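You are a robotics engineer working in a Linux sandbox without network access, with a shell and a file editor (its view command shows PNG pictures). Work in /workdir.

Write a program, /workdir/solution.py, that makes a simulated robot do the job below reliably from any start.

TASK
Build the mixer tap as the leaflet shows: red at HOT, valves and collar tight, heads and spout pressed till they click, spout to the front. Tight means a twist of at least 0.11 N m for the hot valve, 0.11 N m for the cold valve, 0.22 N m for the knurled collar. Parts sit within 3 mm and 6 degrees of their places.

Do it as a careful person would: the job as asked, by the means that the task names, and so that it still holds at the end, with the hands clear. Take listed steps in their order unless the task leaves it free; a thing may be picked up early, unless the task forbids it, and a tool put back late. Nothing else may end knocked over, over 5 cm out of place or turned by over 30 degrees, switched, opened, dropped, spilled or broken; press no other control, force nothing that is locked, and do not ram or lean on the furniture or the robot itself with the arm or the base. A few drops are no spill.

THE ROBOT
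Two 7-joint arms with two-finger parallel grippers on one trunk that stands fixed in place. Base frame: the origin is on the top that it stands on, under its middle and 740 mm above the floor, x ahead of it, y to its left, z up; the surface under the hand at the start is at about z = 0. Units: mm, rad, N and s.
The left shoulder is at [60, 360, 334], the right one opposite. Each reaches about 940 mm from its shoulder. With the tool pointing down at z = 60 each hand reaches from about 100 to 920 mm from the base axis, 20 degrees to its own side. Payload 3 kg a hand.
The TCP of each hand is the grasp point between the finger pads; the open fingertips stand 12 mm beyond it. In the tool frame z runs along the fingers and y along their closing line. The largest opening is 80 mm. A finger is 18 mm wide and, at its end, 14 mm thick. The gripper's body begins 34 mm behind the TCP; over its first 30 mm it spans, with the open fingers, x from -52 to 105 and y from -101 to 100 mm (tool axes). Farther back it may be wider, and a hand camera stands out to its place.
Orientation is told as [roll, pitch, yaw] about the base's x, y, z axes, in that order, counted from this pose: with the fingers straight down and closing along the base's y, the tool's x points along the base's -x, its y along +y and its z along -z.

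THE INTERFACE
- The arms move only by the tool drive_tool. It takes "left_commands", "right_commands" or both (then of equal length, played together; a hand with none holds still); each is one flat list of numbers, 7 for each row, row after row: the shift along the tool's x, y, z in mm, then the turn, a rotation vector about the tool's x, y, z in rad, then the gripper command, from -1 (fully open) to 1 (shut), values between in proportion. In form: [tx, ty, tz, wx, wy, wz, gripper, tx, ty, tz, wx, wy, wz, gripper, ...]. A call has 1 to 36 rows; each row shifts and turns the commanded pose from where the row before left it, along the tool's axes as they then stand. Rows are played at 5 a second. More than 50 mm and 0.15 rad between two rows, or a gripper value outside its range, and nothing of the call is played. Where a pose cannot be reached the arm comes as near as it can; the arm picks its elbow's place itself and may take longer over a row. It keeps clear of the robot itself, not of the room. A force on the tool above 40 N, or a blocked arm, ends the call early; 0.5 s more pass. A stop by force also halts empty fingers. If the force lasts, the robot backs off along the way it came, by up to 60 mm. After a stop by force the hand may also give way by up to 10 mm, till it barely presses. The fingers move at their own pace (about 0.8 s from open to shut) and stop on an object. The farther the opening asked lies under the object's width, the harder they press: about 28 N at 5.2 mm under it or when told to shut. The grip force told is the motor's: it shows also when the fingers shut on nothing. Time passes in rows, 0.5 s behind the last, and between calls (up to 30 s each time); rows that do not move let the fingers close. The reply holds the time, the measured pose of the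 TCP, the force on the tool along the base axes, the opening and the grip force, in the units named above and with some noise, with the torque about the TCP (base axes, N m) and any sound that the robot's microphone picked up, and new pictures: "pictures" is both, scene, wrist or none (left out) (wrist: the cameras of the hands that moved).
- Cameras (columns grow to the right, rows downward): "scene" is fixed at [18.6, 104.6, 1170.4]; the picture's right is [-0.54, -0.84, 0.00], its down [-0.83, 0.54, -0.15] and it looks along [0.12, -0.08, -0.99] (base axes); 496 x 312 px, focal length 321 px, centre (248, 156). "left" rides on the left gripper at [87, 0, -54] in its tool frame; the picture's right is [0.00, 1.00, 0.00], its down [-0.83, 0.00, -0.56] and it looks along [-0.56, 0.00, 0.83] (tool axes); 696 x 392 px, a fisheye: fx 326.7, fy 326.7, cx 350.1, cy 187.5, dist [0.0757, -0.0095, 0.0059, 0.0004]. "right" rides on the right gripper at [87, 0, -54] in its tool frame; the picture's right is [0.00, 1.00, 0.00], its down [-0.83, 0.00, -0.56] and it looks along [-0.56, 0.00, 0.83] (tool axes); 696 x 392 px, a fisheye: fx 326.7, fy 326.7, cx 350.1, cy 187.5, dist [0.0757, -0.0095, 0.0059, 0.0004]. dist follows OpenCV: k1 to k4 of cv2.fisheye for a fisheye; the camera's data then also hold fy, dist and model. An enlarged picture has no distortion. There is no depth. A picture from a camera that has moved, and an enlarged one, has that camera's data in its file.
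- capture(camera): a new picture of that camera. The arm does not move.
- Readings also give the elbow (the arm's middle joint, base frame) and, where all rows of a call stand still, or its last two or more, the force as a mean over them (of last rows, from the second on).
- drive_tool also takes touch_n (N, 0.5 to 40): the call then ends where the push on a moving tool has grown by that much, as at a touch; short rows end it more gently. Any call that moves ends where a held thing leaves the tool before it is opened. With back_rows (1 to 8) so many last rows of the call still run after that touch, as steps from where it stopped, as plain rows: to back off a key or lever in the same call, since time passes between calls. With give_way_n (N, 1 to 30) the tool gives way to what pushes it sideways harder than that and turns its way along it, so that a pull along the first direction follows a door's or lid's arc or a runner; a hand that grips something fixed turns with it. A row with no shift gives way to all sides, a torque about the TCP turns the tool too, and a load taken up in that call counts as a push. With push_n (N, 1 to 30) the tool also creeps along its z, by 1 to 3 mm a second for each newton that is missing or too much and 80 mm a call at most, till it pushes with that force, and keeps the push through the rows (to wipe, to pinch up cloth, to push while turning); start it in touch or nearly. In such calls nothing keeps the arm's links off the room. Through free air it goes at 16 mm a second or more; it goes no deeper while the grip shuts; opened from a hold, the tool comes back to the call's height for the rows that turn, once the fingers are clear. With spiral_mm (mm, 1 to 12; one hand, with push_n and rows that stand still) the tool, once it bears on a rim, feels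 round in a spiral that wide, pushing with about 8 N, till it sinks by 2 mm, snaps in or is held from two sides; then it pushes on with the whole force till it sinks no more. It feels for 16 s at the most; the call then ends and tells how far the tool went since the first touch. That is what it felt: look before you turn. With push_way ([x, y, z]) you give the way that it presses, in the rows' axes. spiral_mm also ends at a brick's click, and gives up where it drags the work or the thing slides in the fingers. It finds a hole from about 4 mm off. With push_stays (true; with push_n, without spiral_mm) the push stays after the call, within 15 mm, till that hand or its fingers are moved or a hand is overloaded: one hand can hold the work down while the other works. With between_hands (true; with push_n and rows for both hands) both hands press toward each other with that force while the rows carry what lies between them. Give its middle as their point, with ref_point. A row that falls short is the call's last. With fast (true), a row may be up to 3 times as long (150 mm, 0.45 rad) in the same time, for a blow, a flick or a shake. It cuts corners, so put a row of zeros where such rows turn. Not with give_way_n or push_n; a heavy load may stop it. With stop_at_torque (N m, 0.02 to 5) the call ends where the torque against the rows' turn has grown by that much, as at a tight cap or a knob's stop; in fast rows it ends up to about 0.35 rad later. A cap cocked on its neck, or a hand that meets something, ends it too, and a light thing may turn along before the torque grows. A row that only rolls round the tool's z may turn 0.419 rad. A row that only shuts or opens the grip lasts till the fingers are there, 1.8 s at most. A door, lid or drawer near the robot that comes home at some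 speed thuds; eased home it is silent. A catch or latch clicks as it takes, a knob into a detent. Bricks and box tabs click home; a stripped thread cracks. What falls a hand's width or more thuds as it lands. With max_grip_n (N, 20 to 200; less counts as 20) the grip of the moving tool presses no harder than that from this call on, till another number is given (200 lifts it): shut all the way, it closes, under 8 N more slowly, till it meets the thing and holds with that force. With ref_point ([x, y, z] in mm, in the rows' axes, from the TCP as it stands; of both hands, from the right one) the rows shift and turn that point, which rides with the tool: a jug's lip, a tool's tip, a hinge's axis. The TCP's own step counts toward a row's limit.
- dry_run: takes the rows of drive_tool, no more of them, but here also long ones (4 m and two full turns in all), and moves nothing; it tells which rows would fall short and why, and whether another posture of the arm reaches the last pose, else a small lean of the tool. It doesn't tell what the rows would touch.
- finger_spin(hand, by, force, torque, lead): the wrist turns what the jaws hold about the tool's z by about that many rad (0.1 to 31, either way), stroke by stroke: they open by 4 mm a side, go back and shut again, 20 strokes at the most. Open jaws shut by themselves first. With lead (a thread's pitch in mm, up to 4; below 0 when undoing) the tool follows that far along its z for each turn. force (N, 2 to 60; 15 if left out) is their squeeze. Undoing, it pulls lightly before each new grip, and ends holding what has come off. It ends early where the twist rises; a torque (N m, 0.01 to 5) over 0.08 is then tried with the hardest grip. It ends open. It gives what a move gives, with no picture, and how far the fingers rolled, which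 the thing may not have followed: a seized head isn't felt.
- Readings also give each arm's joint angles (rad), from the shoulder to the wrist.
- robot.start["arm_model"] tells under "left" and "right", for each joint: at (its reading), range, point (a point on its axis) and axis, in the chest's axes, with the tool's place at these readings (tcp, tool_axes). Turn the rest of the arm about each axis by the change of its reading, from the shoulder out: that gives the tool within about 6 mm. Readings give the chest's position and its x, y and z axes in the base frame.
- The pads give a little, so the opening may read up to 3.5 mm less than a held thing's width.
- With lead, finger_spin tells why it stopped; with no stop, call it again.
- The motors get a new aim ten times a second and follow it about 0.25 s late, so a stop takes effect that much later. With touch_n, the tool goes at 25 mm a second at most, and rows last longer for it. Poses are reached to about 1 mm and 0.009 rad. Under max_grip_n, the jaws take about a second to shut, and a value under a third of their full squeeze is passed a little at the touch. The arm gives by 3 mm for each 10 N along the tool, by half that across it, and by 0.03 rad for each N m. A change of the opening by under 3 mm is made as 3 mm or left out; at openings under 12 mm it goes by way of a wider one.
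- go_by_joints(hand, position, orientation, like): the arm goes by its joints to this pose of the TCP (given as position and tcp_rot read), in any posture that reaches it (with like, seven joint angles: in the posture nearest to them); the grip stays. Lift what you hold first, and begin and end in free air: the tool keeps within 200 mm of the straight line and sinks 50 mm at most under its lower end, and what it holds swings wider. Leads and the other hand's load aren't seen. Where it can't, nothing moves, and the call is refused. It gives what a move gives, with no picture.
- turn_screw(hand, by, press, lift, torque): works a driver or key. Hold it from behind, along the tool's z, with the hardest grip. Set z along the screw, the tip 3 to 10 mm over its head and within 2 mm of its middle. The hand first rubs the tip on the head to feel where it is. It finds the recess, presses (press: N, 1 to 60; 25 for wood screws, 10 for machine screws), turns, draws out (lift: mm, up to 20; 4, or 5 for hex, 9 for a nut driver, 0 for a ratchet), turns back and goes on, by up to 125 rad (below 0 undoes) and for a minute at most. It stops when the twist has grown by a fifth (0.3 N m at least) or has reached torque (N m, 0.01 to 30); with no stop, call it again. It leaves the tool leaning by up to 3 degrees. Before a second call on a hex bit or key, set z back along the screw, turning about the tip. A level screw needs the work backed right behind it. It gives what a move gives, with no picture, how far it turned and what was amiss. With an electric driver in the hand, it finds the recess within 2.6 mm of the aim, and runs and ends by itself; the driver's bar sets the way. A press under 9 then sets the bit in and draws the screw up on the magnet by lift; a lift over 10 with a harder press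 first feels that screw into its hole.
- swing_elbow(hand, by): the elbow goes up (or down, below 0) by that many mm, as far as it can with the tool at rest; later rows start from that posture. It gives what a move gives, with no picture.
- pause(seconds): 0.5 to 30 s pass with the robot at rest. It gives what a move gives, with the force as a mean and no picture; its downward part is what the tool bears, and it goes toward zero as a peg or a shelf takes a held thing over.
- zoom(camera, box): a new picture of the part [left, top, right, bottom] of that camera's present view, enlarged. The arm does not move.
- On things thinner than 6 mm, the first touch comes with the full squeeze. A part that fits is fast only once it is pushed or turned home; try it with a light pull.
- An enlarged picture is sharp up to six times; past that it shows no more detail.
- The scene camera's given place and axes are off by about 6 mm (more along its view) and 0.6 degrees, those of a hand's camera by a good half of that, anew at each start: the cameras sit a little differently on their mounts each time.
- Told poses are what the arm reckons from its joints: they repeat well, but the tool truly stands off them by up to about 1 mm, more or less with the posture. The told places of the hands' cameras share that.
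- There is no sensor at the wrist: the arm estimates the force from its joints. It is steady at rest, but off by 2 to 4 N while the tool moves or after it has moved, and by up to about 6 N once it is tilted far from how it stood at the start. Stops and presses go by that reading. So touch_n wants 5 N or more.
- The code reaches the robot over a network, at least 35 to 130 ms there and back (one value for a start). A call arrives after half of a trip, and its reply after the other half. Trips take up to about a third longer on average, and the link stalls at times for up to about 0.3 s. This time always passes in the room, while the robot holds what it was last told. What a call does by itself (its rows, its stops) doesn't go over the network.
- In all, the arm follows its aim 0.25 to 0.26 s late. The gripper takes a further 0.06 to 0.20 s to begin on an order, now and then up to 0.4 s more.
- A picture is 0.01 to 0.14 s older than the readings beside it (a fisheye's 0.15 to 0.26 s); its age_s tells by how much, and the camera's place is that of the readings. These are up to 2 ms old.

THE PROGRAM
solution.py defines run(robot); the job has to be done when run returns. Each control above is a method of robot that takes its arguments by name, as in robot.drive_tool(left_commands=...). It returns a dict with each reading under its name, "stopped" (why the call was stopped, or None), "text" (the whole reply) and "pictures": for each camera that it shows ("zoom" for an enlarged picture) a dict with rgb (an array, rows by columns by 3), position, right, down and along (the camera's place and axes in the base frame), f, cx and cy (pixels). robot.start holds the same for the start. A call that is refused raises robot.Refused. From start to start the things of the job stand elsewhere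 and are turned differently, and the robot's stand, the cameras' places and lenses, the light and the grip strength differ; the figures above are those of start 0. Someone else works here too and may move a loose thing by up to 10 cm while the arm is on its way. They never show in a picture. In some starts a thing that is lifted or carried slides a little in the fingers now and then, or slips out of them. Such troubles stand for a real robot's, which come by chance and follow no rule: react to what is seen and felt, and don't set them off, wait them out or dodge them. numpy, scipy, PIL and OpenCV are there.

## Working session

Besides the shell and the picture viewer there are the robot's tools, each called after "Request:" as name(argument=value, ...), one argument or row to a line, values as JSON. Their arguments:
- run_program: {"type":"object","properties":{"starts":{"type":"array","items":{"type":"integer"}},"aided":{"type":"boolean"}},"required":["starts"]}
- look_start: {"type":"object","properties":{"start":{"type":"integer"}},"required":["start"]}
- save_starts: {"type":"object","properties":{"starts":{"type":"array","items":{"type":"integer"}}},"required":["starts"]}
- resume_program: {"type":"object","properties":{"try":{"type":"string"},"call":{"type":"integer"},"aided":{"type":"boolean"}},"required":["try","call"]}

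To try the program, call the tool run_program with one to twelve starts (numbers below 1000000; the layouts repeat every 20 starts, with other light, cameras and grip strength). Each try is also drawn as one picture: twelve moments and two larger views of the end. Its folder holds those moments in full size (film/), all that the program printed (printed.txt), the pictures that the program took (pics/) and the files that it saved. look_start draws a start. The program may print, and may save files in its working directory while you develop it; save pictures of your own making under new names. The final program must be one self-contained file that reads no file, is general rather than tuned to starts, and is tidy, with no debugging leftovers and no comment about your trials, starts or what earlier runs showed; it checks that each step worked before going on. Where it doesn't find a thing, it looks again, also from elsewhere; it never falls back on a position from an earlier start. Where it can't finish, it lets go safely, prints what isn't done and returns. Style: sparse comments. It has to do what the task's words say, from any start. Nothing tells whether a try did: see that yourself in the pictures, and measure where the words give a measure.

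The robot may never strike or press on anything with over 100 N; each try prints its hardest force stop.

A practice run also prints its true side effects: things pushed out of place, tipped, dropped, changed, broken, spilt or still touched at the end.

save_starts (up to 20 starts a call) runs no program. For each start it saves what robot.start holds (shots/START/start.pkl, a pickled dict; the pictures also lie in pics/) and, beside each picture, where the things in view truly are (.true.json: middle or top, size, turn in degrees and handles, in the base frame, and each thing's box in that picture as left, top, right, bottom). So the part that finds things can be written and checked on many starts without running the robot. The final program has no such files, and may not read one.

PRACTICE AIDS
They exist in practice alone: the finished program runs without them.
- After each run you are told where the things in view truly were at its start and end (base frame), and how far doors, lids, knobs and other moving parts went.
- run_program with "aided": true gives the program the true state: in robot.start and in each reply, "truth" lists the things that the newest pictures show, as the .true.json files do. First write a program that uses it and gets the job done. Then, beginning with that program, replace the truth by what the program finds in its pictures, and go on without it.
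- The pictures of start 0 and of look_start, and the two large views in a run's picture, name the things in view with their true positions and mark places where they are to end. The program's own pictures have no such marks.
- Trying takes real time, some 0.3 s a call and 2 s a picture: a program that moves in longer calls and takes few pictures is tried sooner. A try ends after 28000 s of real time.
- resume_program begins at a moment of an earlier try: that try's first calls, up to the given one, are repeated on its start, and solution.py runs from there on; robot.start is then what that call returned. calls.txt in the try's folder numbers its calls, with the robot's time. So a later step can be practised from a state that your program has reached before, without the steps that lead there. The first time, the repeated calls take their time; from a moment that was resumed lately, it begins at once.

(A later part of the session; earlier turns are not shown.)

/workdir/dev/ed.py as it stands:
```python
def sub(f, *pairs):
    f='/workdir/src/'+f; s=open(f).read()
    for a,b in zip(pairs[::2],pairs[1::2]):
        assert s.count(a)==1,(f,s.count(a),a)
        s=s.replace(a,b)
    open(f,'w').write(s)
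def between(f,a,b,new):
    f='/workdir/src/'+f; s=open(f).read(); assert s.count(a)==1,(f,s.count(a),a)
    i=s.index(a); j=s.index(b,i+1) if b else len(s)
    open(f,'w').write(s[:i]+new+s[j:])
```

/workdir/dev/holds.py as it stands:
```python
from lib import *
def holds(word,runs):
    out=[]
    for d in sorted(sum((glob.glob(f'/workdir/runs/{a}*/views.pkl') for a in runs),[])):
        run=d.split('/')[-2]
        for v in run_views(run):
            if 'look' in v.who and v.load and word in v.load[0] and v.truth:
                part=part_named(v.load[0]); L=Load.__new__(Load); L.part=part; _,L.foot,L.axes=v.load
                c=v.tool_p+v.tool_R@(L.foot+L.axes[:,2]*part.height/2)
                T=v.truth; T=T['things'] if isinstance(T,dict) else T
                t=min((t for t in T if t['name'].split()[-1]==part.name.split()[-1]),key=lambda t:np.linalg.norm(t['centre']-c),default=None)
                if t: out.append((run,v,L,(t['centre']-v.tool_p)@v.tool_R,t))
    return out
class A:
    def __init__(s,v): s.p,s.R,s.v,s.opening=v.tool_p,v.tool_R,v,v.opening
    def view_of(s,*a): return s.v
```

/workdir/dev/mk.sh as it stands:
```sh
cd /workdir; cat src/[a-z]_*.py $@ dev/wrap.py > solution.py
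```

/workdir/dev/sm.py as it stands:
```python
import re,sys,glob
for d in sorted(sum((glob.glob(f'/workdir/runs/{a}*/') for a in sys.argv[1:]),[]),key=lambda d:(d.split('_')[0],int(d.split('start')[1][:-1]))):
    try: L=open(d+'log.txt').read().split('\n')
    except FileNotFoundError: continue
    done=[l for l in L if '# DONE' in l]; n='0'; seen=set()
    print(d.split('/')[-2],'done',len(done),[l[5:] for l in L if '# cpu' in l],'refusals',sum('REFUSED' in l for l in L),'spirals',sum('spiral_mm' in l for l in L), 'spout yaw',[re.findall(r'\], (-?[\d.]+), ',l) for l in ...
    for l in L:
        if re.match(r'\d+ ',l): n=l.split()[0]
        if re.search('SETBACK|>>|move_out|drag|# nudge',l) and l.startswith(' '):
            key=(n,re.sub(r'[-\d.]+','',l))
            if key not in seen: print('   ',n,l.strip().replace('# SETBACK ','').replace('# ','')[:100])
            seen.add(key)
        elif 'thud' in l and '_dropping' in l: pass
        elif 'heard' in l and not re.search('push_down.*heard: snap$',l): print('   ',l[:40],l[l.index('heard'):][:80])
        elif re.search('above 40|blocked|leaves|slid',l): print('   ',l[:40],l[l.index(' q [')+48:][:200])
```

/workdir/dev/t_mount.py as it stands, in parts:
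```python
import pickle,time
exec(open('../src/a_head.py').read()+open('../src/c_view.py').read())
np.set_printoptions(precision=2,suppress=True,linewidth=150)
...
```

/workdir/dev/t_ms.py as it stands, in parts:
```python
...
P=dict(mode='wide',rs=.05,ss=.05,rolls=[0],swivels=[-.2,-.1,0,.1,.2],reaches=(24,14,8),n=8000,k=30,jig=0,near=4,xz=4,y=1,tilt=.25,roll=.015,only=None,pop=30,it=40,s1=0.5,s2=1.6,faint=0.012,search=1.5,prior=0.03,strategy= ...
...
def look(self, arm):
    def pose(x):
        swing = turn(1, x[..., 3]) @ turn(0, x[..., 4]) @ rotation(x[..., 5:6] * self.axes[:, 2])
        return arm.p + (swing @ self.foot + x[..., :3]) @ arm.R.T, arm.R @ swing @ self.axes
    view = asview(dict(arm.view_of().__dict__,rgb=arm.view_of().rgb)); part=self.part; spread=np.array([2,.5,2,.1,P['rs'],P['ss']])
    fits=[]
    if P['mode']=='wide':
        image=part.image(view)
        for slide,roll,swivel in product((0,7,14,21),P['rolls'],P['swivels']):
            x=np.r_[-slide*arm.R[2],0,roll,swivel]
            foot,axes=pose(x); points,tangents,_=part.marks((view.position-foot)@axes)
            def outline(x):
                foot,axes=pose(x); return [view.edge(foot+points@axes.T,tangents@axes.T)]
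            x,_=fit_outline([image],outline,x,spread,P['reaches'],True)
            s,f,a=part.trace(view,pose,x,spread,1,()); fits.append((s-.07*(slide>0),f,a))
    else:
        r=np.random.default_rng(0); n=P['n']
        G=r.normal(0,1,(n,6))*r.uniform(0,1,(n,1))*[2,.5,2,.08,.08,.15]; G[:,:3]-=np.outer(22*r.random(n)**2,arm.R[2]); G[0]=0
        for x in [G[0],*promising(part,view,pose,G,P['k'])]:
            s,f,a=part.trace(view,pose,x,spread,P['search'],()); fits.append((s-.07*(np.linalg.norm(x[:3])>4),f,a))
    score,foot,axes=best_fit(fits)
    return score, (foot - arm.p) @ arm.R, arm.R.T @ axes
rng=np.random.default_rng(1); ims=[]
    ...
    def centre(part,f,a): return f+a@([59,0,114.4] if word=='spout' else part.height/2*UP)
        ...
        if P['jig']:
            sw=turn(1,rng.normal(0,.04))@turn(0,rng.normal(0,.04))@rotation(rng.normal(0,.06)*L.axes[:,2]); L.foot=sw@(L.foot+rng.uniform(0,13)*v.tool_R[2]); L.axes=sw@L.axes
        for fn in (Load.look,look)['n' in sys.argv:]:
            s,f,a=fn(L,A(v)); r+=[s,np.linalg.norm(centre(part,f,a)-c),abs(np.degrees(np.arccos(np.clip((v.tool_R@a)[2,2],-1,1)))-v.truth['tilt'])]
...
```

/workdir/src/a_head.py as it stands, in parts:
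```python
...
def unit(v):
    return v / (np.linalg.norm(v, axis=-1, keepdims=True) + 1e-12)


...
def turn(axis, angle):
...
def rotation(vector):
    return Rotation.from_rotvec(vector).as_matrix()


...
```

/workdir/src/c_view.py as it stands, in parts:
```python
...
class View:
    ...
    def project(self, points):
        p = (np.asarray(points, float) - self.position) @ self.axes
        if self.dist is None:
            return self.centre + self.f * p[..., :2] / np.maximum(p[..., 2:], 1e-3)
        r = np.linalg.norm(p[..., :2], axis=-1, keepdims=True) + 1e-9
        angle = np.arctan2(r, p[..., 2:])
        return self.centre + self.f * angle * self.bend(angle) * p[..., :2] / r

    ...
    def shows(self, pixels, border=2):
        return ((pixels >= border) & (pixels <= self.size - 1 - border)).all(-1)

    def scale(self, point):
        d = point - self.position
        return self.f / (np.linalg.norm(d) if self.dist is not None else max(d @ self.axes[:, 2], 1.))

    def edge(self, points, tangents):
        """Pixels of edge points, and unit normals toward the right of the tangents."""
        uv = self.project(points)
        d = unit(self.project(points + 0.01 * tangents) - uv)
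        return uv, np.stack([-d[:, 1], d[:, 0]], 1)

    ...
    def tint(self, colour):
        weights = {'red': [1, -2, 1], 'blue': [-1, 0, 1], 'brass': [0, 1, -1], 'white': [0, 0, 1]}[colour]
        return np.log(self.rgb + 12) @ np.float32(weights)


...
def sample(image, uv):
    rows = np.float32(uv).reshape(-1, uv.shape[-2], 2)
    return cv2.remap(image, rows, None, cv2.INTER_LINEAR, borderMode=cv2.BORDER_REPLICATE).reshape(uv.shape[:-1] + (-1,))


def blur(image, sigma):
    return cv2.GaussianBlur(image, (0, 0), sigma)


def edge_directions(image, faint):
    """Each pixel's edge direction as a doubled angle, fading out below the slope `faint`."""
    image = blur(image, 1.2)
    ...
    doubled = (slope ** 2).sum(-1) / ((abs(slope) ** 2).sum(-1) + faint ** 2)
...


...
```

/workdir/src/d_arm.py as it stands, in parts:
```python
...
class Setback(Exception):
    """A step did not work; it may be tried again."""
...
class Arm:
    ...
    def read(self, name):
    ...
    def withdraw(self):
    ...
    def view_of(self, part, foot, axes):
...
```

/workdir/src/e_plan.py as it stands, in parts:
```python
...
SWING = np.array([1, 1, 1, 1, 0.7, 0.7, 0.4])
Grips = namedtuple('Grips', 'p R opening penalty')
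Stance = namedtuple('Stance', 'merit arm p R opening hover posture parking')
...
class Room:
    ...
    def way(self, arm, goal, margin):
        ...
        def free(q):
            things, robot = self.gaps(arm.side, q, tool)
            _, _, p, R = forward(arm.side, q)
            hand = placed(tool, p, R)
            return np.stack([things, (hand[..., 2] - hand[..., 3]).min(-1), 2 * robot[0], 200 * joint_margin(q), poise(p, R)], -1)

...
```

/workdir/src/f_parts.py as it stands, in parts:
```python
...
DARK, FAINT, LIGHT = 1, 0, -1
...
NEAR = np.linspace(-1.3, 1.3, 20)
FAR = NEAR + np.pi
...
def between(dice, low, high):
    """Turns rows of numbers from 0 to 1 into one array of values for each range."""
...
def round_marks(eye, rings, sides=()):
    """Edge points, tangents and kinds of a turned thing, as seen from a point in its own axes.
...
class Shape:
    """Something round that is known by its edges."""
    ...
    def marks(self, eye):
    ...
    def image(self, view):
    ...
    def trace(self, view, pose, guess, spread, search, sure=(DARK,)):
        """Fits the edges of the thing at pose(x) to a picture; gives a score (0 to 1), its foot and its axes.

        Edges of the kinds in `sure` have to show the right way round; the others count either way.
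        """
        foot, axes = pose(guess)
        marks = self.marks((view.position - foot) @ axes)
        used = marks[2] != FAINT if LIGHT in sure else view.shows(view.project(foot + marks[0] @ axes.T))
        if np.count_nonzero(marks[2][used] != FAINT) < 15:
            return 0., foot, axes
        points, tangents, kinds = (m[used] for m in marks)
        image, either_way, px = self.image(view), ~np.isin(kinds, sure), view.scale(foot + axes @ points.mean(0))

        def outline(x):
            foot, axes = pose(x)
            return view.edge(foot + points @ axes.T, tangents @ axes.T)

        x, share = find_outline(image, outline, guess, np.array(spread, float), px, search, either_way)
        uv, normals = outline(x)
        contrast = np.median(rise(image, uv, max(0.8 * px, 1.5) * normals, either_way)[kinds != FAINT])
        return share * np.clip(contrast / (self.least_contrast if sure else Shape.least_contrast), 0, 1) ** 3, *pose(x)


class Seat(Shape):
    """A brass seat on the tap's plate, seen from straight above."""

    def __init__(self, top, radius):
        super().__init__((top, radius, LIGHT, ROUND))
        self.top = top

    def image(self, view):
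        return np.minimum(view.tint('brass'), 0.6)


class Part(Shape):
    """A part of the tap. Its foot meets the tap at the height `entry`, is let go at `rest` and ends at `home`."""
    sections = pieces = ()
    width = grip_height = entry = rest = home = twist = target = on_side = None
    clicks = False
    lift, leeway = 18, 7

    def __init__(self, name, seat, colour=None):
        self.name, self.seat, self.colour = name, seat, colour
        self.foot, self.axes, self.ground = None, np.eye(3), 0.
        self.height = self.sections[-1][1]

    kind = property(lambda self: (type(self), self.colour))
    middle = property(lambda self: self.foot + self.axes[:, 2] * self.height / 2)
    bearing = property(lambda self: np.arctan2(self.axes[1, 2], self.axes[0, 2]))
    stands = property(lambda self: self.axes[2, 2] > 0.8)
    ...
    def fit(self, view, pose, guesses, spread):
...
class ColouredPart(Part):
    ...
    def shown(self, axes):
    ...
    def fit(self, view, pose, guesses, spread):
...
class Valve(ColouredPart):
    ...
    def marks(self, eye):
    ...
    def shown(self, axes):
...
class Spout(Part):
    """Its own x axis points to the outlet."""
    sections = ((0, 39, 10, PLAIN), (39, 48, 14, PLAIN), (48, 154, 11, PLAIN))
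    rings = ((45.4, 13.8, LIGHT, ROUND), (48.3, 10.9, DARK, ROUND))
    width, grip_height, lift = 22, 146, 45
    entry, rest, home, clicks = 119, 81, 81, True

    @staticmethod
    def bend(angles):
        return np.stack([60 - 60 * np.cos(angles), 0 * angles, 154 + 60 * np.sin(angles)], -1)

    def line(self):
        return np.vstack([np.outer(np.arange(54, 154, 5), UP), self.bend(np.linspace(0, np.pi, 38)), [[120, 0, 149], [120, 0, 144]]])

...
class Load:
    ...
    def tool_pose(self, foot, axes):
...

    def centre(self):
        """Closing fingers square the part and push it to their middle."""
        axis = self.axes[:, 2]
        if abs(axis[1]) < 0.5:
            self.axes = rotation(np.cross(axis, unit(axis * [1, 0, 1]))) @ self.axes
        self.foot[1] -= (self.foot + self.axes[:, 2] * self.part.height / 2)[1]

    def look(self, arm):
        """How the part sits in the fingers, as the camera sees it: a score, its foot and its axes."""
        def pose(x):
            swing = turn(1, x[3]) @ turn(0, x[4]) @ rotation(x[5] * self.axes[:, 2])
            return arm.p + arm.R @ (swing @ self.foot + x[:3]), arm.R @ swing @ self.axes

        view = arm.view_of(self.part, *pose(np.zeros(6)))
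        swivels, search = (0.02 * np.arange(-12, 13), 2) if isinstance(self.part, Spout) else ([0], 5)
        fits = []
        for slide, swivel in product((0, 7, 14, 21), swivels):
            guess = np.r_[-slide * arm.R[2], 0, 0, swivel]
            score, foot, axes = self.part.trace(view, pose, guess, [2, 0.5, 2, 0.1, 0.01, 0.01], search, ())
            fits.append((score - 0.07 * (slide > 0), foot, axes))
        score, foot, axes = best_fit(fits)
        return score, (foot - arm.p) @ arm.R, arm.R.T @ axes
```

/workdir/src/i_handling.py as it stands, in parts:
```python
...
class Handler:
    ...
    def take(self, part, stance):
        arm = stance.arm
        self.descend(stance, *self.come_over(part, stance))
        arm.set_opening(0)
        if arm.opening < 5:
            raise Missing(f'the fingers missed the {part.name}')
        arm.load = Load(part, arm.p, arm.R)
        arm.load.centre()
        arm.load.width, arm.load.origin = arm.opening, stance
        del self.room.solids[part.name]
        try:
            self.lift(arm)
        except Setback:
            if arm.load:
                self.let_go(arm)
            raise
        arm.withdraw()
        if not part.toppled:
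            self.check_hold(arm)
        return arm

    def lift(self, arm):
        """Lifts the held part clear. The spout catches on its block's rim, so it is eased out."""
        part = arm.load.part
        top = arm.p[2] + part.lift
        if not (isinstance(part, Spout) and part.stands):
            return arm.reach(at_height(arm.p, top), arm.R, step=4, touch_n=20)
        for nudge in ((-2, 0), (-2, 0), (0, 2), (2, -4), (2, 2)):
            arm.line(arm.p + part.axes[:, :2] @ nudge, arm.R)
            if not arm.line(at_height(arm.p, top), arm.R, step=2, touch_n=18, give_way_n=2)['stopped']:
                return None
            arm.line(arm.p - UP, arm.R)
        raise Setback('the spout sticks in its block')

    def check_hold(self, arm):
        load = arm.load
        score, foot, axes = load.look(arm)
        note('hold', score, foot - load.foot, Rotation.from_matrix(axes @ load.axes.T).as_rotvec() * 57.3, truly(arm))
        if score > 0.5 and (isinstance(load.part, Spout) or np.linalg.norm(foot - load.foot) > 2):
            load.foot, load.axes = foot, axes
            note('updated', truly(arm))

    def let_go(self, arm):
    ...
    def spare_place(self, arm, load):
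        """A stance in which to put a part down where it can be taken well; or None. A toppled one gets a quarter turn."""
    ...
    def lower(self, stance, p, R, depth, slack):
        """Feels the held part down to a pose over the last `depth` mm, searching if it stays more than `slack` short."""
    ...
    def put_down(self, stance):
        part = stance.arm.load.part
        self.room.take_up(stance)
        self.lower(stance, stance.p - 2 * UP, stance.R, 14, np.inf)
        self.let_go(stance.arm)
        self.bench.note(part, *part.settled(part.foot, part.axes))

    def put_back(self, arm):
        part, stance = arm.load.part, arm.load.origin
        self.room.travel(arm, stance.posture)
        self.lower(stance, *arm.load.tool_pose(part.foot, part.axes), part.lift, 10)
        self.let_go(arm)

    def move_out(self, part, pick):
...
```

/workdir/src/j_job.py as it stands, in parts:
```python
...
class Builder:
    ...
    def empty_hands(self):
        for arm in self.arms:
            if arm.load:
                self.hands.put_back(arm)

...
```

```bash
cd /workdir/dev && python - <<'E'
s=open('t_ms.py').read()
s=s.replace("*[2,.5,2,.08,.08,.15];","*([2,.5,2,.08,.08,.15] if isinstance(part,Spout) else [2,.5,2,.2,.01,0]);").replace("spread=np.array([2,.5,2,.1,P['rs'],P['ss']])","spread=np.array([2,.5,2,.1,*([P['rs'],P['ss']] if isinstance(part,Spout) else [.01,.01])])")
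s=s.replace("@turn(0,rng.normal(0,.04))@","@turn(0,rng.normal(0,.04)*(word=='spout'))@")
open('t_ms.py','w').write(s)
E
(X="P.update(jig=1,mode='pre',s1=1.2,n=20000,k=70)" python t_ms.py spout n > ../tmp/o1 &  X="P.update(jig=0,mode='pre',s1=1.,n=4000,k=20)" python t_ms.py valve,shroud,head,bush,collar > ../tmp/o2; wait); cat ../tmp/o1 ../tmp/o2
```

```text
   040_start4 837 [0.45 0.73 0.  ] nominal off 11.6
spout 41 mean [0.72 0.99 0.29] 3.4 s each
   025_start11 129 [0.61 3.73 2.94 0.61 2.16 4.18] nominal off 17.9
   025_start11 140 [0.65 4.05 2.94 0.61 3.49 4.06] nominal off 17.7
   040_start3 167 [ 0.39 15.97 14.11  0.58  3.52  3.67] nominal off 16.4
   040_start3 158 [ 0.39 14.03 12.49  0.57  3.39  0.25] nominal off 16.0
   040_start3 181 [ 0.37  6.37 13.71  0.61  2.73  0.45] nominal off 16.0
   040_start3 132 [0.36 5.04 0.67 0.44 6.05 8.01] nominal off 15.7
   040_start3 190 [ 0.38 15.78 21.32  0.57  2.76  0.44] nominal off 15.5
   036_start8 292 [ 0.    9.8   0.08  0.   11.29  0.32] nominal off 12.6
   025_start3 136 [ 0.68  1.46  0.34  0.69  3.14 16.98] nominal off 6.2
   025_start3 149 [ 0.62  1.06  0.11  0.73  2.84 15.89] nominal off 5.9
   040_start15 245 [0.28 3.99 3.89 0.38 3.35 2.18] nominal off 1.7
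   025_start6 87 [0.8  0.72 3.27 0.82 0.72 3.29] nominal off 1.1
   040_start10 344 [0.63 0.6  3.66 0.66 0.68 3.83] nominal off 0.9
   036_start19 322 [ 0.51  2.17  0.64  0.6   6.22 18.29] nominal off 0.8
   033_start19 293 [ 0.66  1.27  1.93  0.71  6.04 12.1 ] nominal off 0.7
   025_start2 297 [0.74 2.53 4.54 0.76 2.66 4.41] nominal off 0.7
   036_start17 125 [0.81 0.7  2.81 0.82 0.78 3.24] nominal off 0.6
   031_start8 243 [0.79 1.45 3.98 0.78 1.39 3.96] nominal off 0.2
valve 39 mean [0.63 2.97 3.55 0.69 2.11 3.64] 0.6 s each
   033_start7 438 [0.75 3.12 0.44 0.75 3.44 0.33] nominal off 5.0
   036_start0 503 [0.96 2.53 0.45 0.94 2.53 0.46] nominal off 1.6
   033_start7 433 [0.76 5.32 0.79 0.81 5.43 0.75] nominal off 1.5
   040_start14 421 [0.82 0.8  0.28 0.88 2.16 5.2 ] nominal off 1.1
shroud 38 mean [0.95 1.29 0.42 0.96 1.34 0.54] 0.8 s each
head 36 mean [0.71 1.08 0.5  0.74 0.99 0.5 ] 0.9 s each
bush 39 mean [0.81 0.74 0.38 0.84 0.67 0.29] 0.8 s each
collar 34 mean [0.8  1.   0.87 0.84 0.94 0.33] 0.9 s each
```

View /workdir/tmp/a.png

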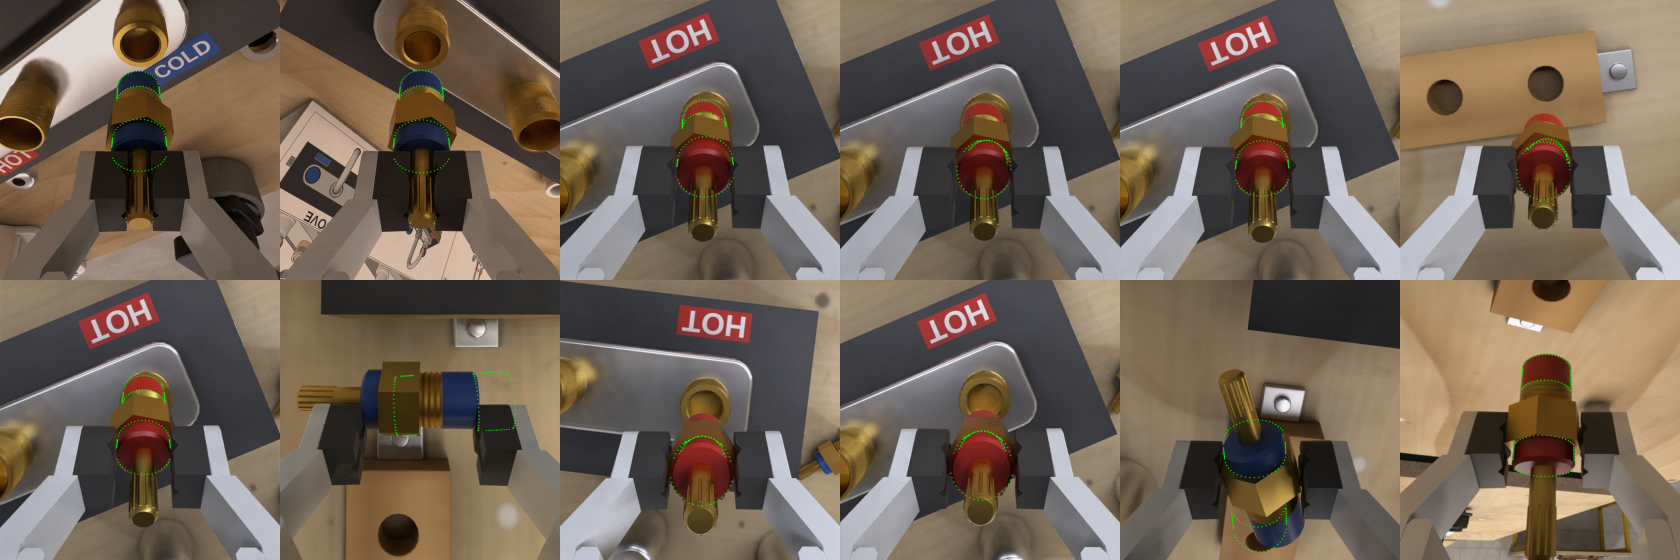

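```bash
cd /workdir/dev && grep -n "BLOCK_TOP *=\|RACK_TOP," ../src/g_survey.py; python - <<'E'
from ed import *
sub('f_parts.py','''        return share * np.clip(contrast / (self.least_contrast if sure else Shape.least_contrast), 0, 1) ** 3, *pose(x)
''','''        return share * np.clip(contrast / (self.least_contrast if sure else Shape.least_contrast), 0, 1) ** 3, *pose(x)

    def ranked(self, view, feet, axes):
        """The order of many poses near the first one, by how well the outline lies along the picture's edges."""
        points, tangents, _ = self.marks((view.position - feet[0]) @ axes[0])
        px, first = view.scale(feet[0] + axes[0] @ points.mean(0)), view.project(feet[0] + points @ axes[0].T)
        edges = blur(edge_directions(blur(self.image(view), 0.1 * px), 0.012), 1.1 * px)
        weights = 1 / (np.linalg.norm(first[:, None] - first, axis=-1) < 4 * px).sum(1)
        misfits = []
        for batch in np.array_split(np.arange(len(feet)), 20):
            turns = axes[batch].swapaxes(1, 2)
            uv, normals = view.edge(feet[batch, None] + points @ turns, tangents @ turns)
            misfits.extend(-(sample(edges, uv) @ [1, -1j] * (normals @ [1, 1j]) ** 2 * view.shows(uv)).real @ weights)
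        return np.argsort(misfits)
''','''    lift, leeway = 18, 7
''','''    lift, leeway = 18, 7
    play, guesses = np.array([2, 0.5, 2, 0.15, 0.01, 0.01]), 5000
''','''    width, grip_height, lift = 22, 146, 45
''','''    width, grip_height, lift = 22, 146, 60
    play, guesses = np.array([2, 0.5, 2, 0.08, 0.08, 0.15]), 20000
''')
sub('c_view.py',"return uv, np.stack([-d[:, 1], d[:, 0]], 1)","return uv, d[..., ::-1] * [-1, 1]")
between('f_parts.py',"    def centre(self):",None,'''    def centre(self):
        """Fingers that close on the part's axis square it and push it to their middle."""
        axis = self.axes[:, 2]
        if np.linalg.norm(np.cross(self.foot, axis)) > 20 or -self.foot @ axis > self.part.height + 10:
            return
        if abs(axis[1]) < 0.5:
            self.axes = rotation(np.cross(axis, unit(axis * [1, 0, 1]))) @ self.axes
        self.foot[1] -= (self.foot + self.axes[:, 2] * self.part.height / 2)[1]

    def look(self, arm):
        """How the part sits in the fingers, as the camera sees it: a score, its foot and its axes."""
        def pose(x):
            swing = turn(1, x[..., 3]) @ turn(0, x[..., 4]) @ rotation(x[..., 5:] * self.axes[:, 2])
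            return p + (swing @ self.foot + x[..., :3]) @ R.T, R @ swing @ self.axes

        def credit(fit):
            swing = np.linalg.norm(fit[2][:, 2] - self.axes[:, 2])
            return fit[0] - 0.4 * swing - 0.07 * (np.linalg.norm(fit[1] - self.foot) > 4)

        part, p, R, dice = self.part, arm.p, arm.R, np.random.default_rng(0)
        view = arm.view_of(part, *pose(np.zeros(6)))
        guesses = dice.normal(0, part.play, (part.guesses, 6)) * dice.random((part.guesses, 1))
        guesses[:, :3] -= np.outer(22 * dice.random(part.guesses) ** 2, R[2])
        guesses[0] = 0
        chosen = guesses[[0, *part.ranked(view, *pose(guesses))[:part.guesses // 250]]]
        fits = [part.trace(view, pose, guess, part.play, 1.5, ()) for guess in chosen]
        return max([(score, (foot - p) @ R, R.T @ axes) for score, foot, axes in fits], key=credit)
''')
sub('e_plan.py',"(hand[..., 2] - hand[..., 3]).min(-1), 2 * robot[0]","(hand[..., 2] - hand[..., 3]).min(-1) - STRAY_TOP, 2 * robot[0]",
"Grips = namedtuple(","STRAY_TOP = 45.  # A part that was moved unseen may stand anywhere.\nGrips = namedtuple(")
sub('i_handling.py','''        arm.withdraw()
        if not part.toppled:
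            self.check_hold(arm)
        return arm
''','''        arm.way_out[2] = max(arm.way_out[2], arm.p[2])
        arm.withdraw()
        self.check_hold(arm)
        return arm
''','''        load = arm.load
        score, foot, axes = load.look(arm)
''','''        load = arm.load
        if load.part.toppled:
            return
        score, foot, axes = load.look(arm)
''',"if score > 0.5 and (isinstance(load.part","if score > 0.42 and (isinstance(load.part",
"stance.R, 14, np.inf)","stance.R, 32, np.inf)",
'''        self.lower(stance, *arm.load.tool_pose(part.foot, part.axes), part.lift, 10)
        self.let_go(arm)
''','''        self.check_hold(arm)
        p, R = arm.load.tool_pose(part.foot, part.axes)
        self.lower(stance, p, R, max(part.lift, 32), 10)
        if arm.p[2] - p[2] > 25:
            raise Setback(f'the {part.name} does not go back to its place')
        self.let_go(arm)

    def put_away(self, arm):
        part = arm.load.part
        spare = None if isinstance(part, Spout) and part.stands else self.spare_place(arm, arm.load)
        if spare:
            self.put_down(spare)
        else:
            self.put_back(arm)
''')
sub('j_job.py',"self.hands.put_back(arm)","self.hands.put_away(arm)")
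E
sed -i "s/for fn in (Load.look,look)\['n' in sys.argv:\]:/for fn in (Load.look,):/" t_ms.py; (X="P.update(jig=1)" python t_ms.py spout > ../tmp/o1 &  X="P.update(jig=0)" python t_ms.py valve,shroud,head,bush,collar > ../tmp/o2; wait); cat ../tmp/o1 ../tmp/o2
```

```text
7:DECK_TOP, PLATE_TOP, RACK_TOP, BLOCK_TOP = 58., 81., 18., 35.
spout 41 mean [0.76 0.99 0.29] 4.1 s each
   025_start11 129 [0.68 2.24 4.31] nominal off 17.9
   025_start11 140 [0.69 3.47 4.02] nominal off 17.7
   040_start3 181 [0.64 2.71 0.45] nominal off 16.0
   040_start3 132 [0.53 4.28 3.46] nominal off 15.7
   040_start3 190 [0.58 0.86 8.38] nominal off 15.5
   036_start8 292 [ 0.01 10.76  1.97] nominal off 12.6
   025_start3 149 [ 0.62  5.86 12.78] nominal off 5.9
   040_start15 245 [0.34 3.21 2.33] nominal off 1.7
   025_start6 87 [0.82 0.71 3.26] nominal off 1.1
   040_start10 344 [0.67 0.67 3.83] nominal off 0.9
   036_start19 322 [ 0.61  4.45 13.1 ] nominal off 0.8
   033_start19 293 [0.73 4.13 7.17] nominal off 0.7
   025_start2 297 [0.76 2.58 4.52] nominal off 0.7
   031_start8 243 [0.79 1.42 3.95] nominal off 0.2
valve 39 mean [0.7  1.85 2.98] 0.6 s each
   033_start7 438 [0.76 3.1  0.49] nominal off 5.0
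   036_start0 503 [0.94 2.53 0.46] nominal off 1.6
   040_start14 421 [0.87 2.14 5.2 ] nominal off 1.1
shroud 38 mean [0.96 1.25 0.52] 0.9 s each
head 36 mean [0.75 0.93 0.47] 1.0 s each
bush 39 mean [0.84 0.67 0.28] 0.9 s each
collar 34 mean [0.84 0.93 0.33] 1.0 s each
```

```bash
cd /workdir/dev && cat > ../tmp/x.py <<'E'
def marks(self, eye):
    rings = [(0.2, 8.8, LIGHT, NEAR if eye[2] > 0 else FAR), (10.8, 8.9, LIGHT, NEAR), (35.6, 9.2, LIGHT, FAR if eye[2] > 36 else NEAR), (58, RT, LIGHT, FAR if eye[2]>58 else NEAR)]
    return round_marks(eye, rings + [(29.8, 9.2, LIGHT, NEAR)] * bool(eye[2] > 30), [(1, 8, 8.9), (30, 34, 9.2), (44, 57, RS)])
Valve.marks=marks
Valve.image=lambda s,v: np.dstack([v.tint(s.colour),KB*v.tint('brass')])
E
for p in "RT,RS,KB=4,4,1" "RT,RS,KB=3.8,4,0.5"; do X="$p;exec(open('../tmp/x.py').read())" python t_ms.py valve; done
```

```text
   025_start11 129 [0.61 2.53 3.67] nominal off 17.9
   025_start11 140 [0.57 1.89 3.64] nominal off 17.7
   040_start3 158 [0.66 2.5  0.14] nominal off 16.0
   040_start3 132 [0.63 2.62 0.67] nominal off 15.7
   040_start3 190 [ 0.5   7.02 11.4 ] nominal off 15.5
   036_start8 292 [ 0.01 10.8   1.88] nominal off 12.6
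   025_start3 149 [0.61 2.68 0.05] nominal off 5.9
   040_start15 245 [ 0.3   5.34 17.27] nominal off 1.7
   039_start16 273 [0.65 0.35 3.1 ] nominal off 1.2
   025_start6 87 [0.79 0.76 3.04] nominal off 1.1
   040_start14 291 [0.74 0.39 3.3 ] nominal off 1.0
   040_start10 344 [0.76 1.09 4.71] nominal off 0.9
   025_start2 297 [0.61 0.75 4.34] nominal off 0.7
   036_start17 125 [0.8  0.76 3.  ] nominal off 0.6
   031_start8 243 [0.75 1.23 3.72] nominal off 0.2
valve 39 mean [0.67 1.77 2.52] 0.8 s each
   025_start11 129 [0.62 2.42 3.36] nominal off 17.9
   025_start11 140 [0.61 2.2  3.78] nominal off 17.7
   040_start3 167 [0.66 2.72 0.41] nominal off 16.4
   040_start3 158 [0.66 3.12 0.17] nominal off 16.0
   040_start3 181 [0.63 2.79 0.48] nominal off 16.0
   040_start3 190 [0.52 0.77 7.86] nominal off 15.5
   036_start8 292 [ 0.   10.84  1.89] nominal off 12.6
   025_start3 149 [0.62 2.59 0.19] nominal off 5.9
   040_start15 245 [ 0.29  5.29 16.84] nominal off 1.7
   025_start6 87 [0.79 0.73 3.11] nominal off 1.1
   040_start14 291 [0.78 0.24 3.09] nominal off 1.0
   040_start10 344 [0.74 1.07 4.61] nominal off 0.9
   036_start19 322 [0.45 2.07 0.43] nominal off 0.8
   039_start2 319 [0.66 1.31 4.4 ] nominal off 0.8
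   033_start19 293 [0.64 4.81 9.84] nominal off 0.7
   025_start2 297 [0.64 0.72 4.19] nominal off 0.7
   031_start8 243 [0.76 1.37 3.92] nominal off 0.2
valve 39 mean [0.67 1.71 2.67] 0.8 s each
```

View /workdir/tmp/a.png

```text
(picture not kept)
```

```bash
cd /workdir/dev && python - <<'E'
from ed import *
between('f_parts.py',"    def marks(self, eye):\n        rings = [(0.2","    def shown(self, axes):\n        return self.sections[2:]",'''    def marks(self, eye):
        rings = [(0.2, 8.8, LIGHT, NEAR if eye[2] > 0 else FAR), (10.8, 8.9, LIGHT, NEAR)]
        rings += [(z, radius, LIGHT, FAR if eye[2] > z else NEAR) for z, radius in ((35.6, 9.2), (57.2, 3.9))]
        rings += [(29.8, 9.2, LIGHT, NEAR)] if eye[2] > 30 else []
        return round_marks(eye, rings, [(1, 8, 8.9), (30, 34, 9.2), (44, 57, 4)])

    def image(self, view):
        return np.dstack([view.tint(self.colour), view.tint('brass')])

''')
E
python t_ms.py valve | tail -12; cd ..; sh dev/mk.sh
```

```text
   040_start3 167 [0.68 2.73 0.37] nominal off 16.4
   040_start3 158 [0.64 2.84 0.11] nominal off 16.0
   040_start3 190 [0.51 0.79 8.03] nominal off 15.5
   036_start8 292 [ 0.01 10.53  2.25] nominal off 12.6
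   040_start15 245 [0.21 4.34 4.12] nominal off 1.7
   025_start6 87 [0.79 0.76 3.04] nominal off 1.1
   040_start10 344 [0.76 1.09 4.71] nominal off 0.9
   036_start19 322 [0.42 2.08 0.17] nominal off 0.8
   025_start2 297 [0.66 2.21 4.68] nominal off 0.7
   036_start17 125 [0.8  0.76 3.  ] nominal off 0.6
   031_start8 243 [0.75 1.23 3.72] nominal off 0.2
valve 39 mean [0.67 1.61 1.89] 1.0 s each
```

Request:
run_program(
  starts=[3,4,15,7,9,11,13,8],
  aided=true,
)

```text
start 3: the program ran to its end; ended at 1385 s after 888 calls; force stops 0; side effects: none; picture: runs/041_start3/film.png
truly, at the start (base frame, mm): valve shroud middle [416.0, 249.0, 22.0], turned -103.0 degrees; valve shroud middle [420.0, 374.0, 22.0], turned 26.0 degrees; spout bush middle [125.0, 577.0, 13.0], turned -53.0 degrees; hot valve middle [315.0, 518.0, 33.0], turned -90.0 degrees; hot tap head middle [311.0, -173.0, 16.0], turned -98.0 degrees; cold valve middle [329.0, 398.0, 12.0], turned 39.0 degrees; cold tap head middle [195.0, -134.0, 16.0], turned 166.0 degrees; knurled collar middle [108.0, -18.0, 10.0], turned -129.0 degrees; swan neck spout middle [317.0, -50.0, 115.0], turned -90.0 degrees; leaflet middle [578.0, 194.0, 133.0], turned -94.0 degrees
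truly, at the end (base frame, mm): valve shroud middle [275.0, 110.0, 104.0], turned -163.0 degrees; valve shroud middle [275.0, 291.0, 104.0], turned 87.0 degrees; spout bush middle [275.0, 200.0, 102.0], turned -159.0 degrees; hot valve middle [275.0, 290.0, 113.0], turned -101.0 degrees; hot tap head middle [275.0, 290.0, 143.0], turned -82.0 degrees; cold valve middle [275.0, 110.0, 113.0], turned -44.0 degrees; cold tap head middle [275.0, 110.0, 143.0], turned 166.0 degrees; knurled collar middle [275.0, 200.0, 109.0], turned -117.0 degrees; swan neck spout middle [216.0, 200.0, 195.0], turned -90.0 degrees

start 4: the program ran to its end; ended at 1418 s after 864 calls; force stops 0; side effects: none; picture: runs/041_start4/film.png
truly, at the start (base frame, mm): valve shroud middle [95.0, 95.0, 22.0], turned 105.0 degrees; valve shroud middle [366.0, 206.0, 22.0], turned -32.0 degrees; spout bush middle [92.0, 179.0, 13.0], turned -63.0 degrees; hot valve middle [333.0, 481.0, 11.0], turned 149.0 degrees; hot tap head middle [296.0, -206.0, 16.0], turned -81.0 degrees; cold valve middle [315.0, 363.0, 33.0], turned -90.0 degrees; cold tap head middle [121.0, -114.0, 16.0], turned 153.0 degrees; knurled collar middle [137.0, -42.0, 10.0], turned -76.0 degrees; swan neck spout middle [317.0, -150.0, 115.0], turned -90.0 degrees; leaflet middle [608.0, 133.0, 133.0], turned -91.0 degrees
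truly, at the end (base frame, mm): valve shroud middle [274.0, 11.0, 104.0], turned 90.0 degrees; valve shroud middle [275.0, 190.0, 104.0], turned -45.0 degrees; spout bush middle [275.0, 101.0, 103.0], turned -76.0 degrees; hot valve middle [275.0, 190.0, 113.0], turned -120.0 degrees; hot tap head middle [275.0, 190.0, 143.0], turned -94.0 degrees; cold valve middle [275.0, 10.0, 113.0], turned -106.0 degrees; cold tap head middle [275.0, 10.0, 143.0], turned 138.0 degrees; knurled collar middle [275.0, 100.0, 109.0], turned -141.0 degrees; swan neck spout middle [216.0, 100.0, 195.0], turned -90.0 degrees

start 15: the program ran to its end; ended at 1369 s after 839 calls; force stops 0; side effects: none; picture: runs/041_start15/film.png
truly, at the start (base frame, mm): valve shroud middle [427.0, 92.0, 22.0], turned -115.0 degrees; valve shroud middle [411.0, 399.0, 22.0], turned -109.0 degrees; spout bush middle [100.0, 218.0, 13.0], turned 76.0 degrees; hot valve middle [315.0, 418.0, 33.0], turned -90.0 degrees; hot tap head middle [356.0, -255.0, 16.0], turned -62.0 degrees; cold valve middle [333.0, 289.0, 11.0], turned 23.0 degrees; cold tap head middle [182.0, -235.0, 16.0], turned -80.0 degrees; knurled collar middle [108.0, -24.0, 10.0], turned -123.0 degrees; swan neck spout middle [317.0, -150.0, 115.0], turned -90.0 degrees; leaflet middle [622.0, 111.0, 133.0], turned -87.0 degrees; thread tape reel middle [740.0, -410.0, 8.0], turned -90.0 degrees
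truly, at the end (base frame, mm): valve shroud middle [275.0, 191.0, 104.0], turned -130.0 degrees; valve shroud middle [275.0, 9.0, 104.0], turned -119.0 degrees; spout bush middle [275.0, 100.0, 103.0], turned 0.0 degrees; hot valve middle [275.0, 190.0, 113.0], turned -102.0 degrees; hot tap head middle [275.0, 190.0, 143.0], turned -77.0 degrees; cold valve middle [275.0, 10.0, 113.0], turned -30.0 degrees; cold tap head middle [275.0, 10.0, 143.0], turned 144.0 degrees; knurled collar middle [275.0, 100.0, 109.0], turned -12.0 degrees; swan neck spout middle [216.0, 100.0, 195.0], turned -90.0 degrees

start 7: the program ran to its end; ended at 1203 s after 726 calls; force stops 0; side effects: none; picture: runs/041_start7/film.png
truly, at the start (base frame, mm): valve shroud middle [371.0, 166.0, 22.0], turned 5.0 degrees; valve shroud middle [149.0, 253.0, 22.0], turned -2.0 degrees; spout bush middle [110.0, 122.0, 13.0], turned -8.0 degrees; hot valve middle [315.0, 418.0, 33.0], turned -90.0 degrees; hot tap head middle [431.0, -225.0, 16.0], turned -89.0 degrees; cold valve middle [315.0, 363.0, 33.0], turned -90.0 degrees; cold tap head middle [134.0, -128.0, 16.0], turned -127.0 degrees; knurled collar middle [161.0, 11.0, 10.0], turned -90.0 degrees; swan neck spout middle [317.0, -150.0, 115.0], turned -90.0 degrees; leaflet middle [543.0, 196.0, 133.0], turned -86.0 degrees; thread tape reel middle [740.0, -410.0, 8.0], turned -90.0 degrees
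truly, at the end (base frame, mm): valve shroud middle [276.0, 190.0, 104.0], turned -10.0 degrees; valve shroud middle [276.0, 9.0, 104.0], turned -91.0 degrees; spout bush middle [275.0, 100.0, 103.0], turned -54.0 degrees; hot valve middle [275.0, 190.0, 113.0], turned -82.0 degrees; hot tap head middle [275.0, 190.0, 143.0], turned -101.0 degrees; cold valve middle [275.0, 10.0, 113.0], turned -108.0 degrees; cold tap head middle [275.0, 10.0, 143.0], turned -142.0 degrees; knurled collar middle [275.0, 100.0, 109.0], turned 19.0 degrees; swan neck spout middle [216.0, 100.0, 195.0], turned -90.0 degrees

start 9: the program ran to its end; ended at 1287 s after 814 calls; force stops 0; side effects: none; picture: runs/041_start9/film.png
truly, at the start (base frame, mm): valve shroud middle [420.0, 509.0, 22.0], turned 150.0 degrees; valve shroud middle [188.0, 248.0, 22.0], turned 68.0 degrees; spout bush middle [230.0, 472.0, 13.0], turned -71.0 degrees; hot valve middle [432.0, 603.0, 11.0], turned 81.0 degrees; hot tap head middle [454.0, -111.0, 16.0], turned 149.0 degrees; cold valve middle [315.0, 463.0, 33.0], turned -90.0 degrees; cold tap head middle [182.0, -153.0, 16.0], turned -88.0 degrees; knurled collar middle [114.0, 73.0, 10.0], turned -117.0 degrees; swan neck spout middle [317.0, -50.0, 115.0], turned -90.0 degrees; leaflet middle [559.0, 233.0, 133.0], turned -91.0 degrees
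truly, at the end (base frame, mm): valve shroud middle [275.0, 110.0, 104.0], turned 86.0 degrees; valve shroud middle [275.0, 291.0, 104.0], turned -158.0 degrees; spout bush middle [274.0, 200.0, 103.0], turned -168.0 degrees; hot valve middle [275.0, 290.0, 113.0], turned -87.0 degrees; hot tap head middle [275.0, 290.0, 143.0], turned 157.0 degrees; cold valve middle [275.0, 110.0, 113.0], turned -159.0 degrees; cold tap head middle [275.0, 110.0, 143.0], turned -132.0 degrees; knurled collar middle [275.0, 200.0, 109.0], turned -57.0 degrees; swan neck spout middle [216.0, 199.0, 195.0], turned -89.0 degrees

start 11: the program ran to its end; ended at 1334 s after 874 calls; force stops 0; side effects: none; picture: runs/041_start11/film.png
truly, at the start (base frame, mm): valve shroud middle [391.0, 424.0, 22.0], turned -35.0 degrees; valve shroud middle [188.0, 137.0, 22.0], turned 74.0 degrees; spout bush middle [374.0, 196.0, 13.0], turned -87.0 degrees; hot valve middle [311.0, 382.0, 11.0], turned -110.0 degrees; hot tap head middle [310.0, -333.0, 16.0], turned -98.0 degrees; cold valve middle [315.0, 263.0, 33.0], turned -90.0 degrees; cold tap head middle [222.0, -330.0, 16.0], turned -120.0 degrees; knurled collar middle [174.0, -141.0, 10.0], turned -93.0 degrees; swan neck spout middle [317.0, -250.0, 115.0], turned -90.0 degrees; leaflet middle [589.0, 78.0, 133.0], turned -105.0 degrees; thread tape reel middle [740.0, -510.0, 8.0], turned -90.0 degrees
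truly, at the end (base frame, mm): valve shroud middle [275.0, -90.0, 104.0], turned -124.0 degrees; valve shroud middle [274.0, 91.0, 104.0], turned 151.0 degrees; spout bush middle [275.0, 0.0, 103.0], turned -137.0 degrees; hot valve middle [275.0, 90.0, 113.0], turned -143.0 degrees; hot tap head middle [275.0, 90.0, 143.0], turned -113.0 degrees; cold valve middle [275.0, -90.0, 113.0], turned 128.0 degrees; cold tap head middle [275.0, -90.0, 143.0], turned 105.0 degrees; knurled collar middle [275.0, 0.0, 109.0], turned 58.0 degrees; swan neck spout middle [216.0, 0.0, 195.0], turned -90.0 degrees

start 13: the program ran to its end; ended at 1116 s after 712 calls; force stops 0; side effects: none; picture: runs/041_start13/film.png
truly, at the start (base frame, mm): valve shroud middle [245.0, 552.0, 22.0], turned -76.0 degrees; valve shroud middle [87.0, 543.0, 22.0], turned 107.0 degrees; spout bush middle [363.0, 349.0, 13.0], turned 179.0 degrees; hot valve middle [315.0, 518.0, 33.0], turned -90.0 degrees; hot tap head middle [299.0, -127.0, 16.0], turned -62.0 degrees; cold valve middle [307.0, 397.0, 11.0], turned 156.0 degrees; cold tap head middle [143.0, -13.0, 16.0], turned 12.0 degrees; knurled collar middle [172.0, 59.0, 10.0], turned -106.0 degrees; swan neck spout middle [317.0, -50.0, 115.0], turned -90.0 degrees; leaflet middle [573.0, 358.0, 133.0], turned -93.0 degrees
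truly, at the end (base frame, mm): valve shroud middle [275.0, 289.0, 104.0], turned -140.0 degrees; valve shroud middle [275.0, 111.0, 104.0], turned -14.0 degrees; spout bush middle [275.0, 200.0, 102.0], turned 148.0 degrees; hot valve middle [275.0, 290.0, 113.0], turned -105.0 degrees; hot tap head middle [275.0, 290.0, 143.0], turned 13.0 degrees; cold valve middle [275.0, 110.0, 113.0], turned -105.0 degrees; cold tap head middle [275.0, 110.0, 143.0], turned -93.0 degrees; knurled collar middle [275.0, 200.0, 109.0], turned -150.0 degrees; swan neck spout middle [216.0, 199.0, 195.0], turned -89.0 degrees

start 8: the program ran to its end; ended at 1261 s after 758 calls; force stops 0; side effects: none; picture: runs/041_start8/film.png
truly, at the start (base frame, mm): valve shroud middle [206.0, 161.0, 22.0], turned 167.0 degrees; valve shroud middle [60.0, -102.0, 22.0], turned 144.0 degrees; spout bush middle [415.0, -68.0, 13.0], turned -124.0 degrees; hot valve middle [315.0, 118.0, 33.0], turned -90.0 degrees; hot tap head middle [358.0, -571.0, 16.0], turned -51.0 degrees; cold valve middle [306.0, -29.0, 11.0], turned 95.0 degrees; cold tap head middle [267.0, -551.0, 16.0], turned -105.0 degrees; knurled collar middle [185.0, -334.0, 10.0], turned -56.0 degrees; swan neck spout middle [317.0, -450.0, 115.0], turned -90.0 degrees; leaflet middle [609.0, -101.0, 133.0], turned -78.0 degrees
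truly, at the end (base frame, mm): valve shroud middle [276.0, -109.0, 104.0], turned 17.0 degrees; valve shroud middle [275.0, -290.0, 104.0], turned -110.0 degrees; spout bush middle [275.0, -200.0, 103.0], turned -160.0 degrees; hot valve middle [275.0, -110.0, 113.0], turned -97.0 degrees; hot tap head middle [275.0, -110.0, 143.0], turned 69.0 degrees; cold valve middle [275.0, -290.0, 113.0], turned -61.0 degrees; cold tap head middle [275.0, -290.0, 143.0], turned -45.0 degrees; knurled collar middle [177.0, -309.0, 10.0], turned -55.0 degrees; swan neck spout middle [317.0, -453.0, 115.0], turned -89.0 degrees
Stopped: no hand can get at the collar. Not fitted: collar, spout.
```

```bash
cd /workdir && python dev/sm.py 041 | cut -c1-200; grep -h "leant\|thud" runs/041*/log.txt | sed 's/.*q \[[^]]*\]//' | cut -c1-150
```

```text
041_start3 done 9 ['cpu 76.93'] refusals 6 spirals 2 spout yaw [['-90.0']]
    278 the hot valve does not get tight
    316 move_out cold valve -2.4
    698 the right arm swings too near to something
041_start4 done 9 ['cpu 93.1'] refusals 2 spirals 0 spout yaw [['-90.0']]
    356 the hot shroud is not where it was
    446 jump<travel<take_up go_by r  720.2 [ heard: thud stopped (right hand): the held thing left the tool; the commanded po
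    446 the hot head slipped out of the fingers
    468 move_out hot head -0.5
    496 move_out hot head -0.35
    504 the hot head has moved
    504 move_out hot head -0.4
    522 the hot head slipped out of the fingers
    535 move_out hot head -0.28
041_start7 done 9 ['cpu 59.76'] refusals 0 spirals 2 spout yaw [['-90.0']]
    374 move_out cold shroud -2.58
041_start8 done 7 ['cpu 225.04'] refusals 1 spirals 3 spout yaw []
    264 move_out cold valve -2.76
    270 no room at the cold valve
    270 move_out cold valve -2.99
    302 the cold valve has moved
    643 no room behind the collar
    668 no room behind the collar
    703 the right arm falls short
    755 no hand can get at the collar
    755 >> Stopped: no hand can get at the collar. Not fitted: collar, spout.
041_start9 done 9 ['cpu 67.01'] refusals 0 spirals 0 spout yaw [['-89.0']]
    407 move_out hot shroud -2.81
    516 the hot head slipped out of the fingers
    531 the hot head is not where it was
041_start11 done 9 ['cpu 96.55'] refusals 6 spirals 1 spout yaw [['-90.0']]
    281 move_out hot valve -1.14
    324 the hot valve slipped out of the fingers
    337 the hot valve is not where it was
    593 the right arm falls short
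    593 move_out cold head -1.34
041_start13 done 9 ['cpu 58.22'] refusals 3 spirals 2 spout yaw [['-89.0']]
041_start15 done 9 ['cpu 65.31'] refusals 1 spirals 1 spout yaw [['-90.0']]
    226 move_out cold valve -1.44
    245 no free spot for the cold valve
    245 the cold valve cannot be brought to its seat
    254 move_out cold valve -1.35
    443 the cold valve does not get tight
 heard: thud stopped (right hand): the held thing left the tool; the commanded pose is now the measured one
```

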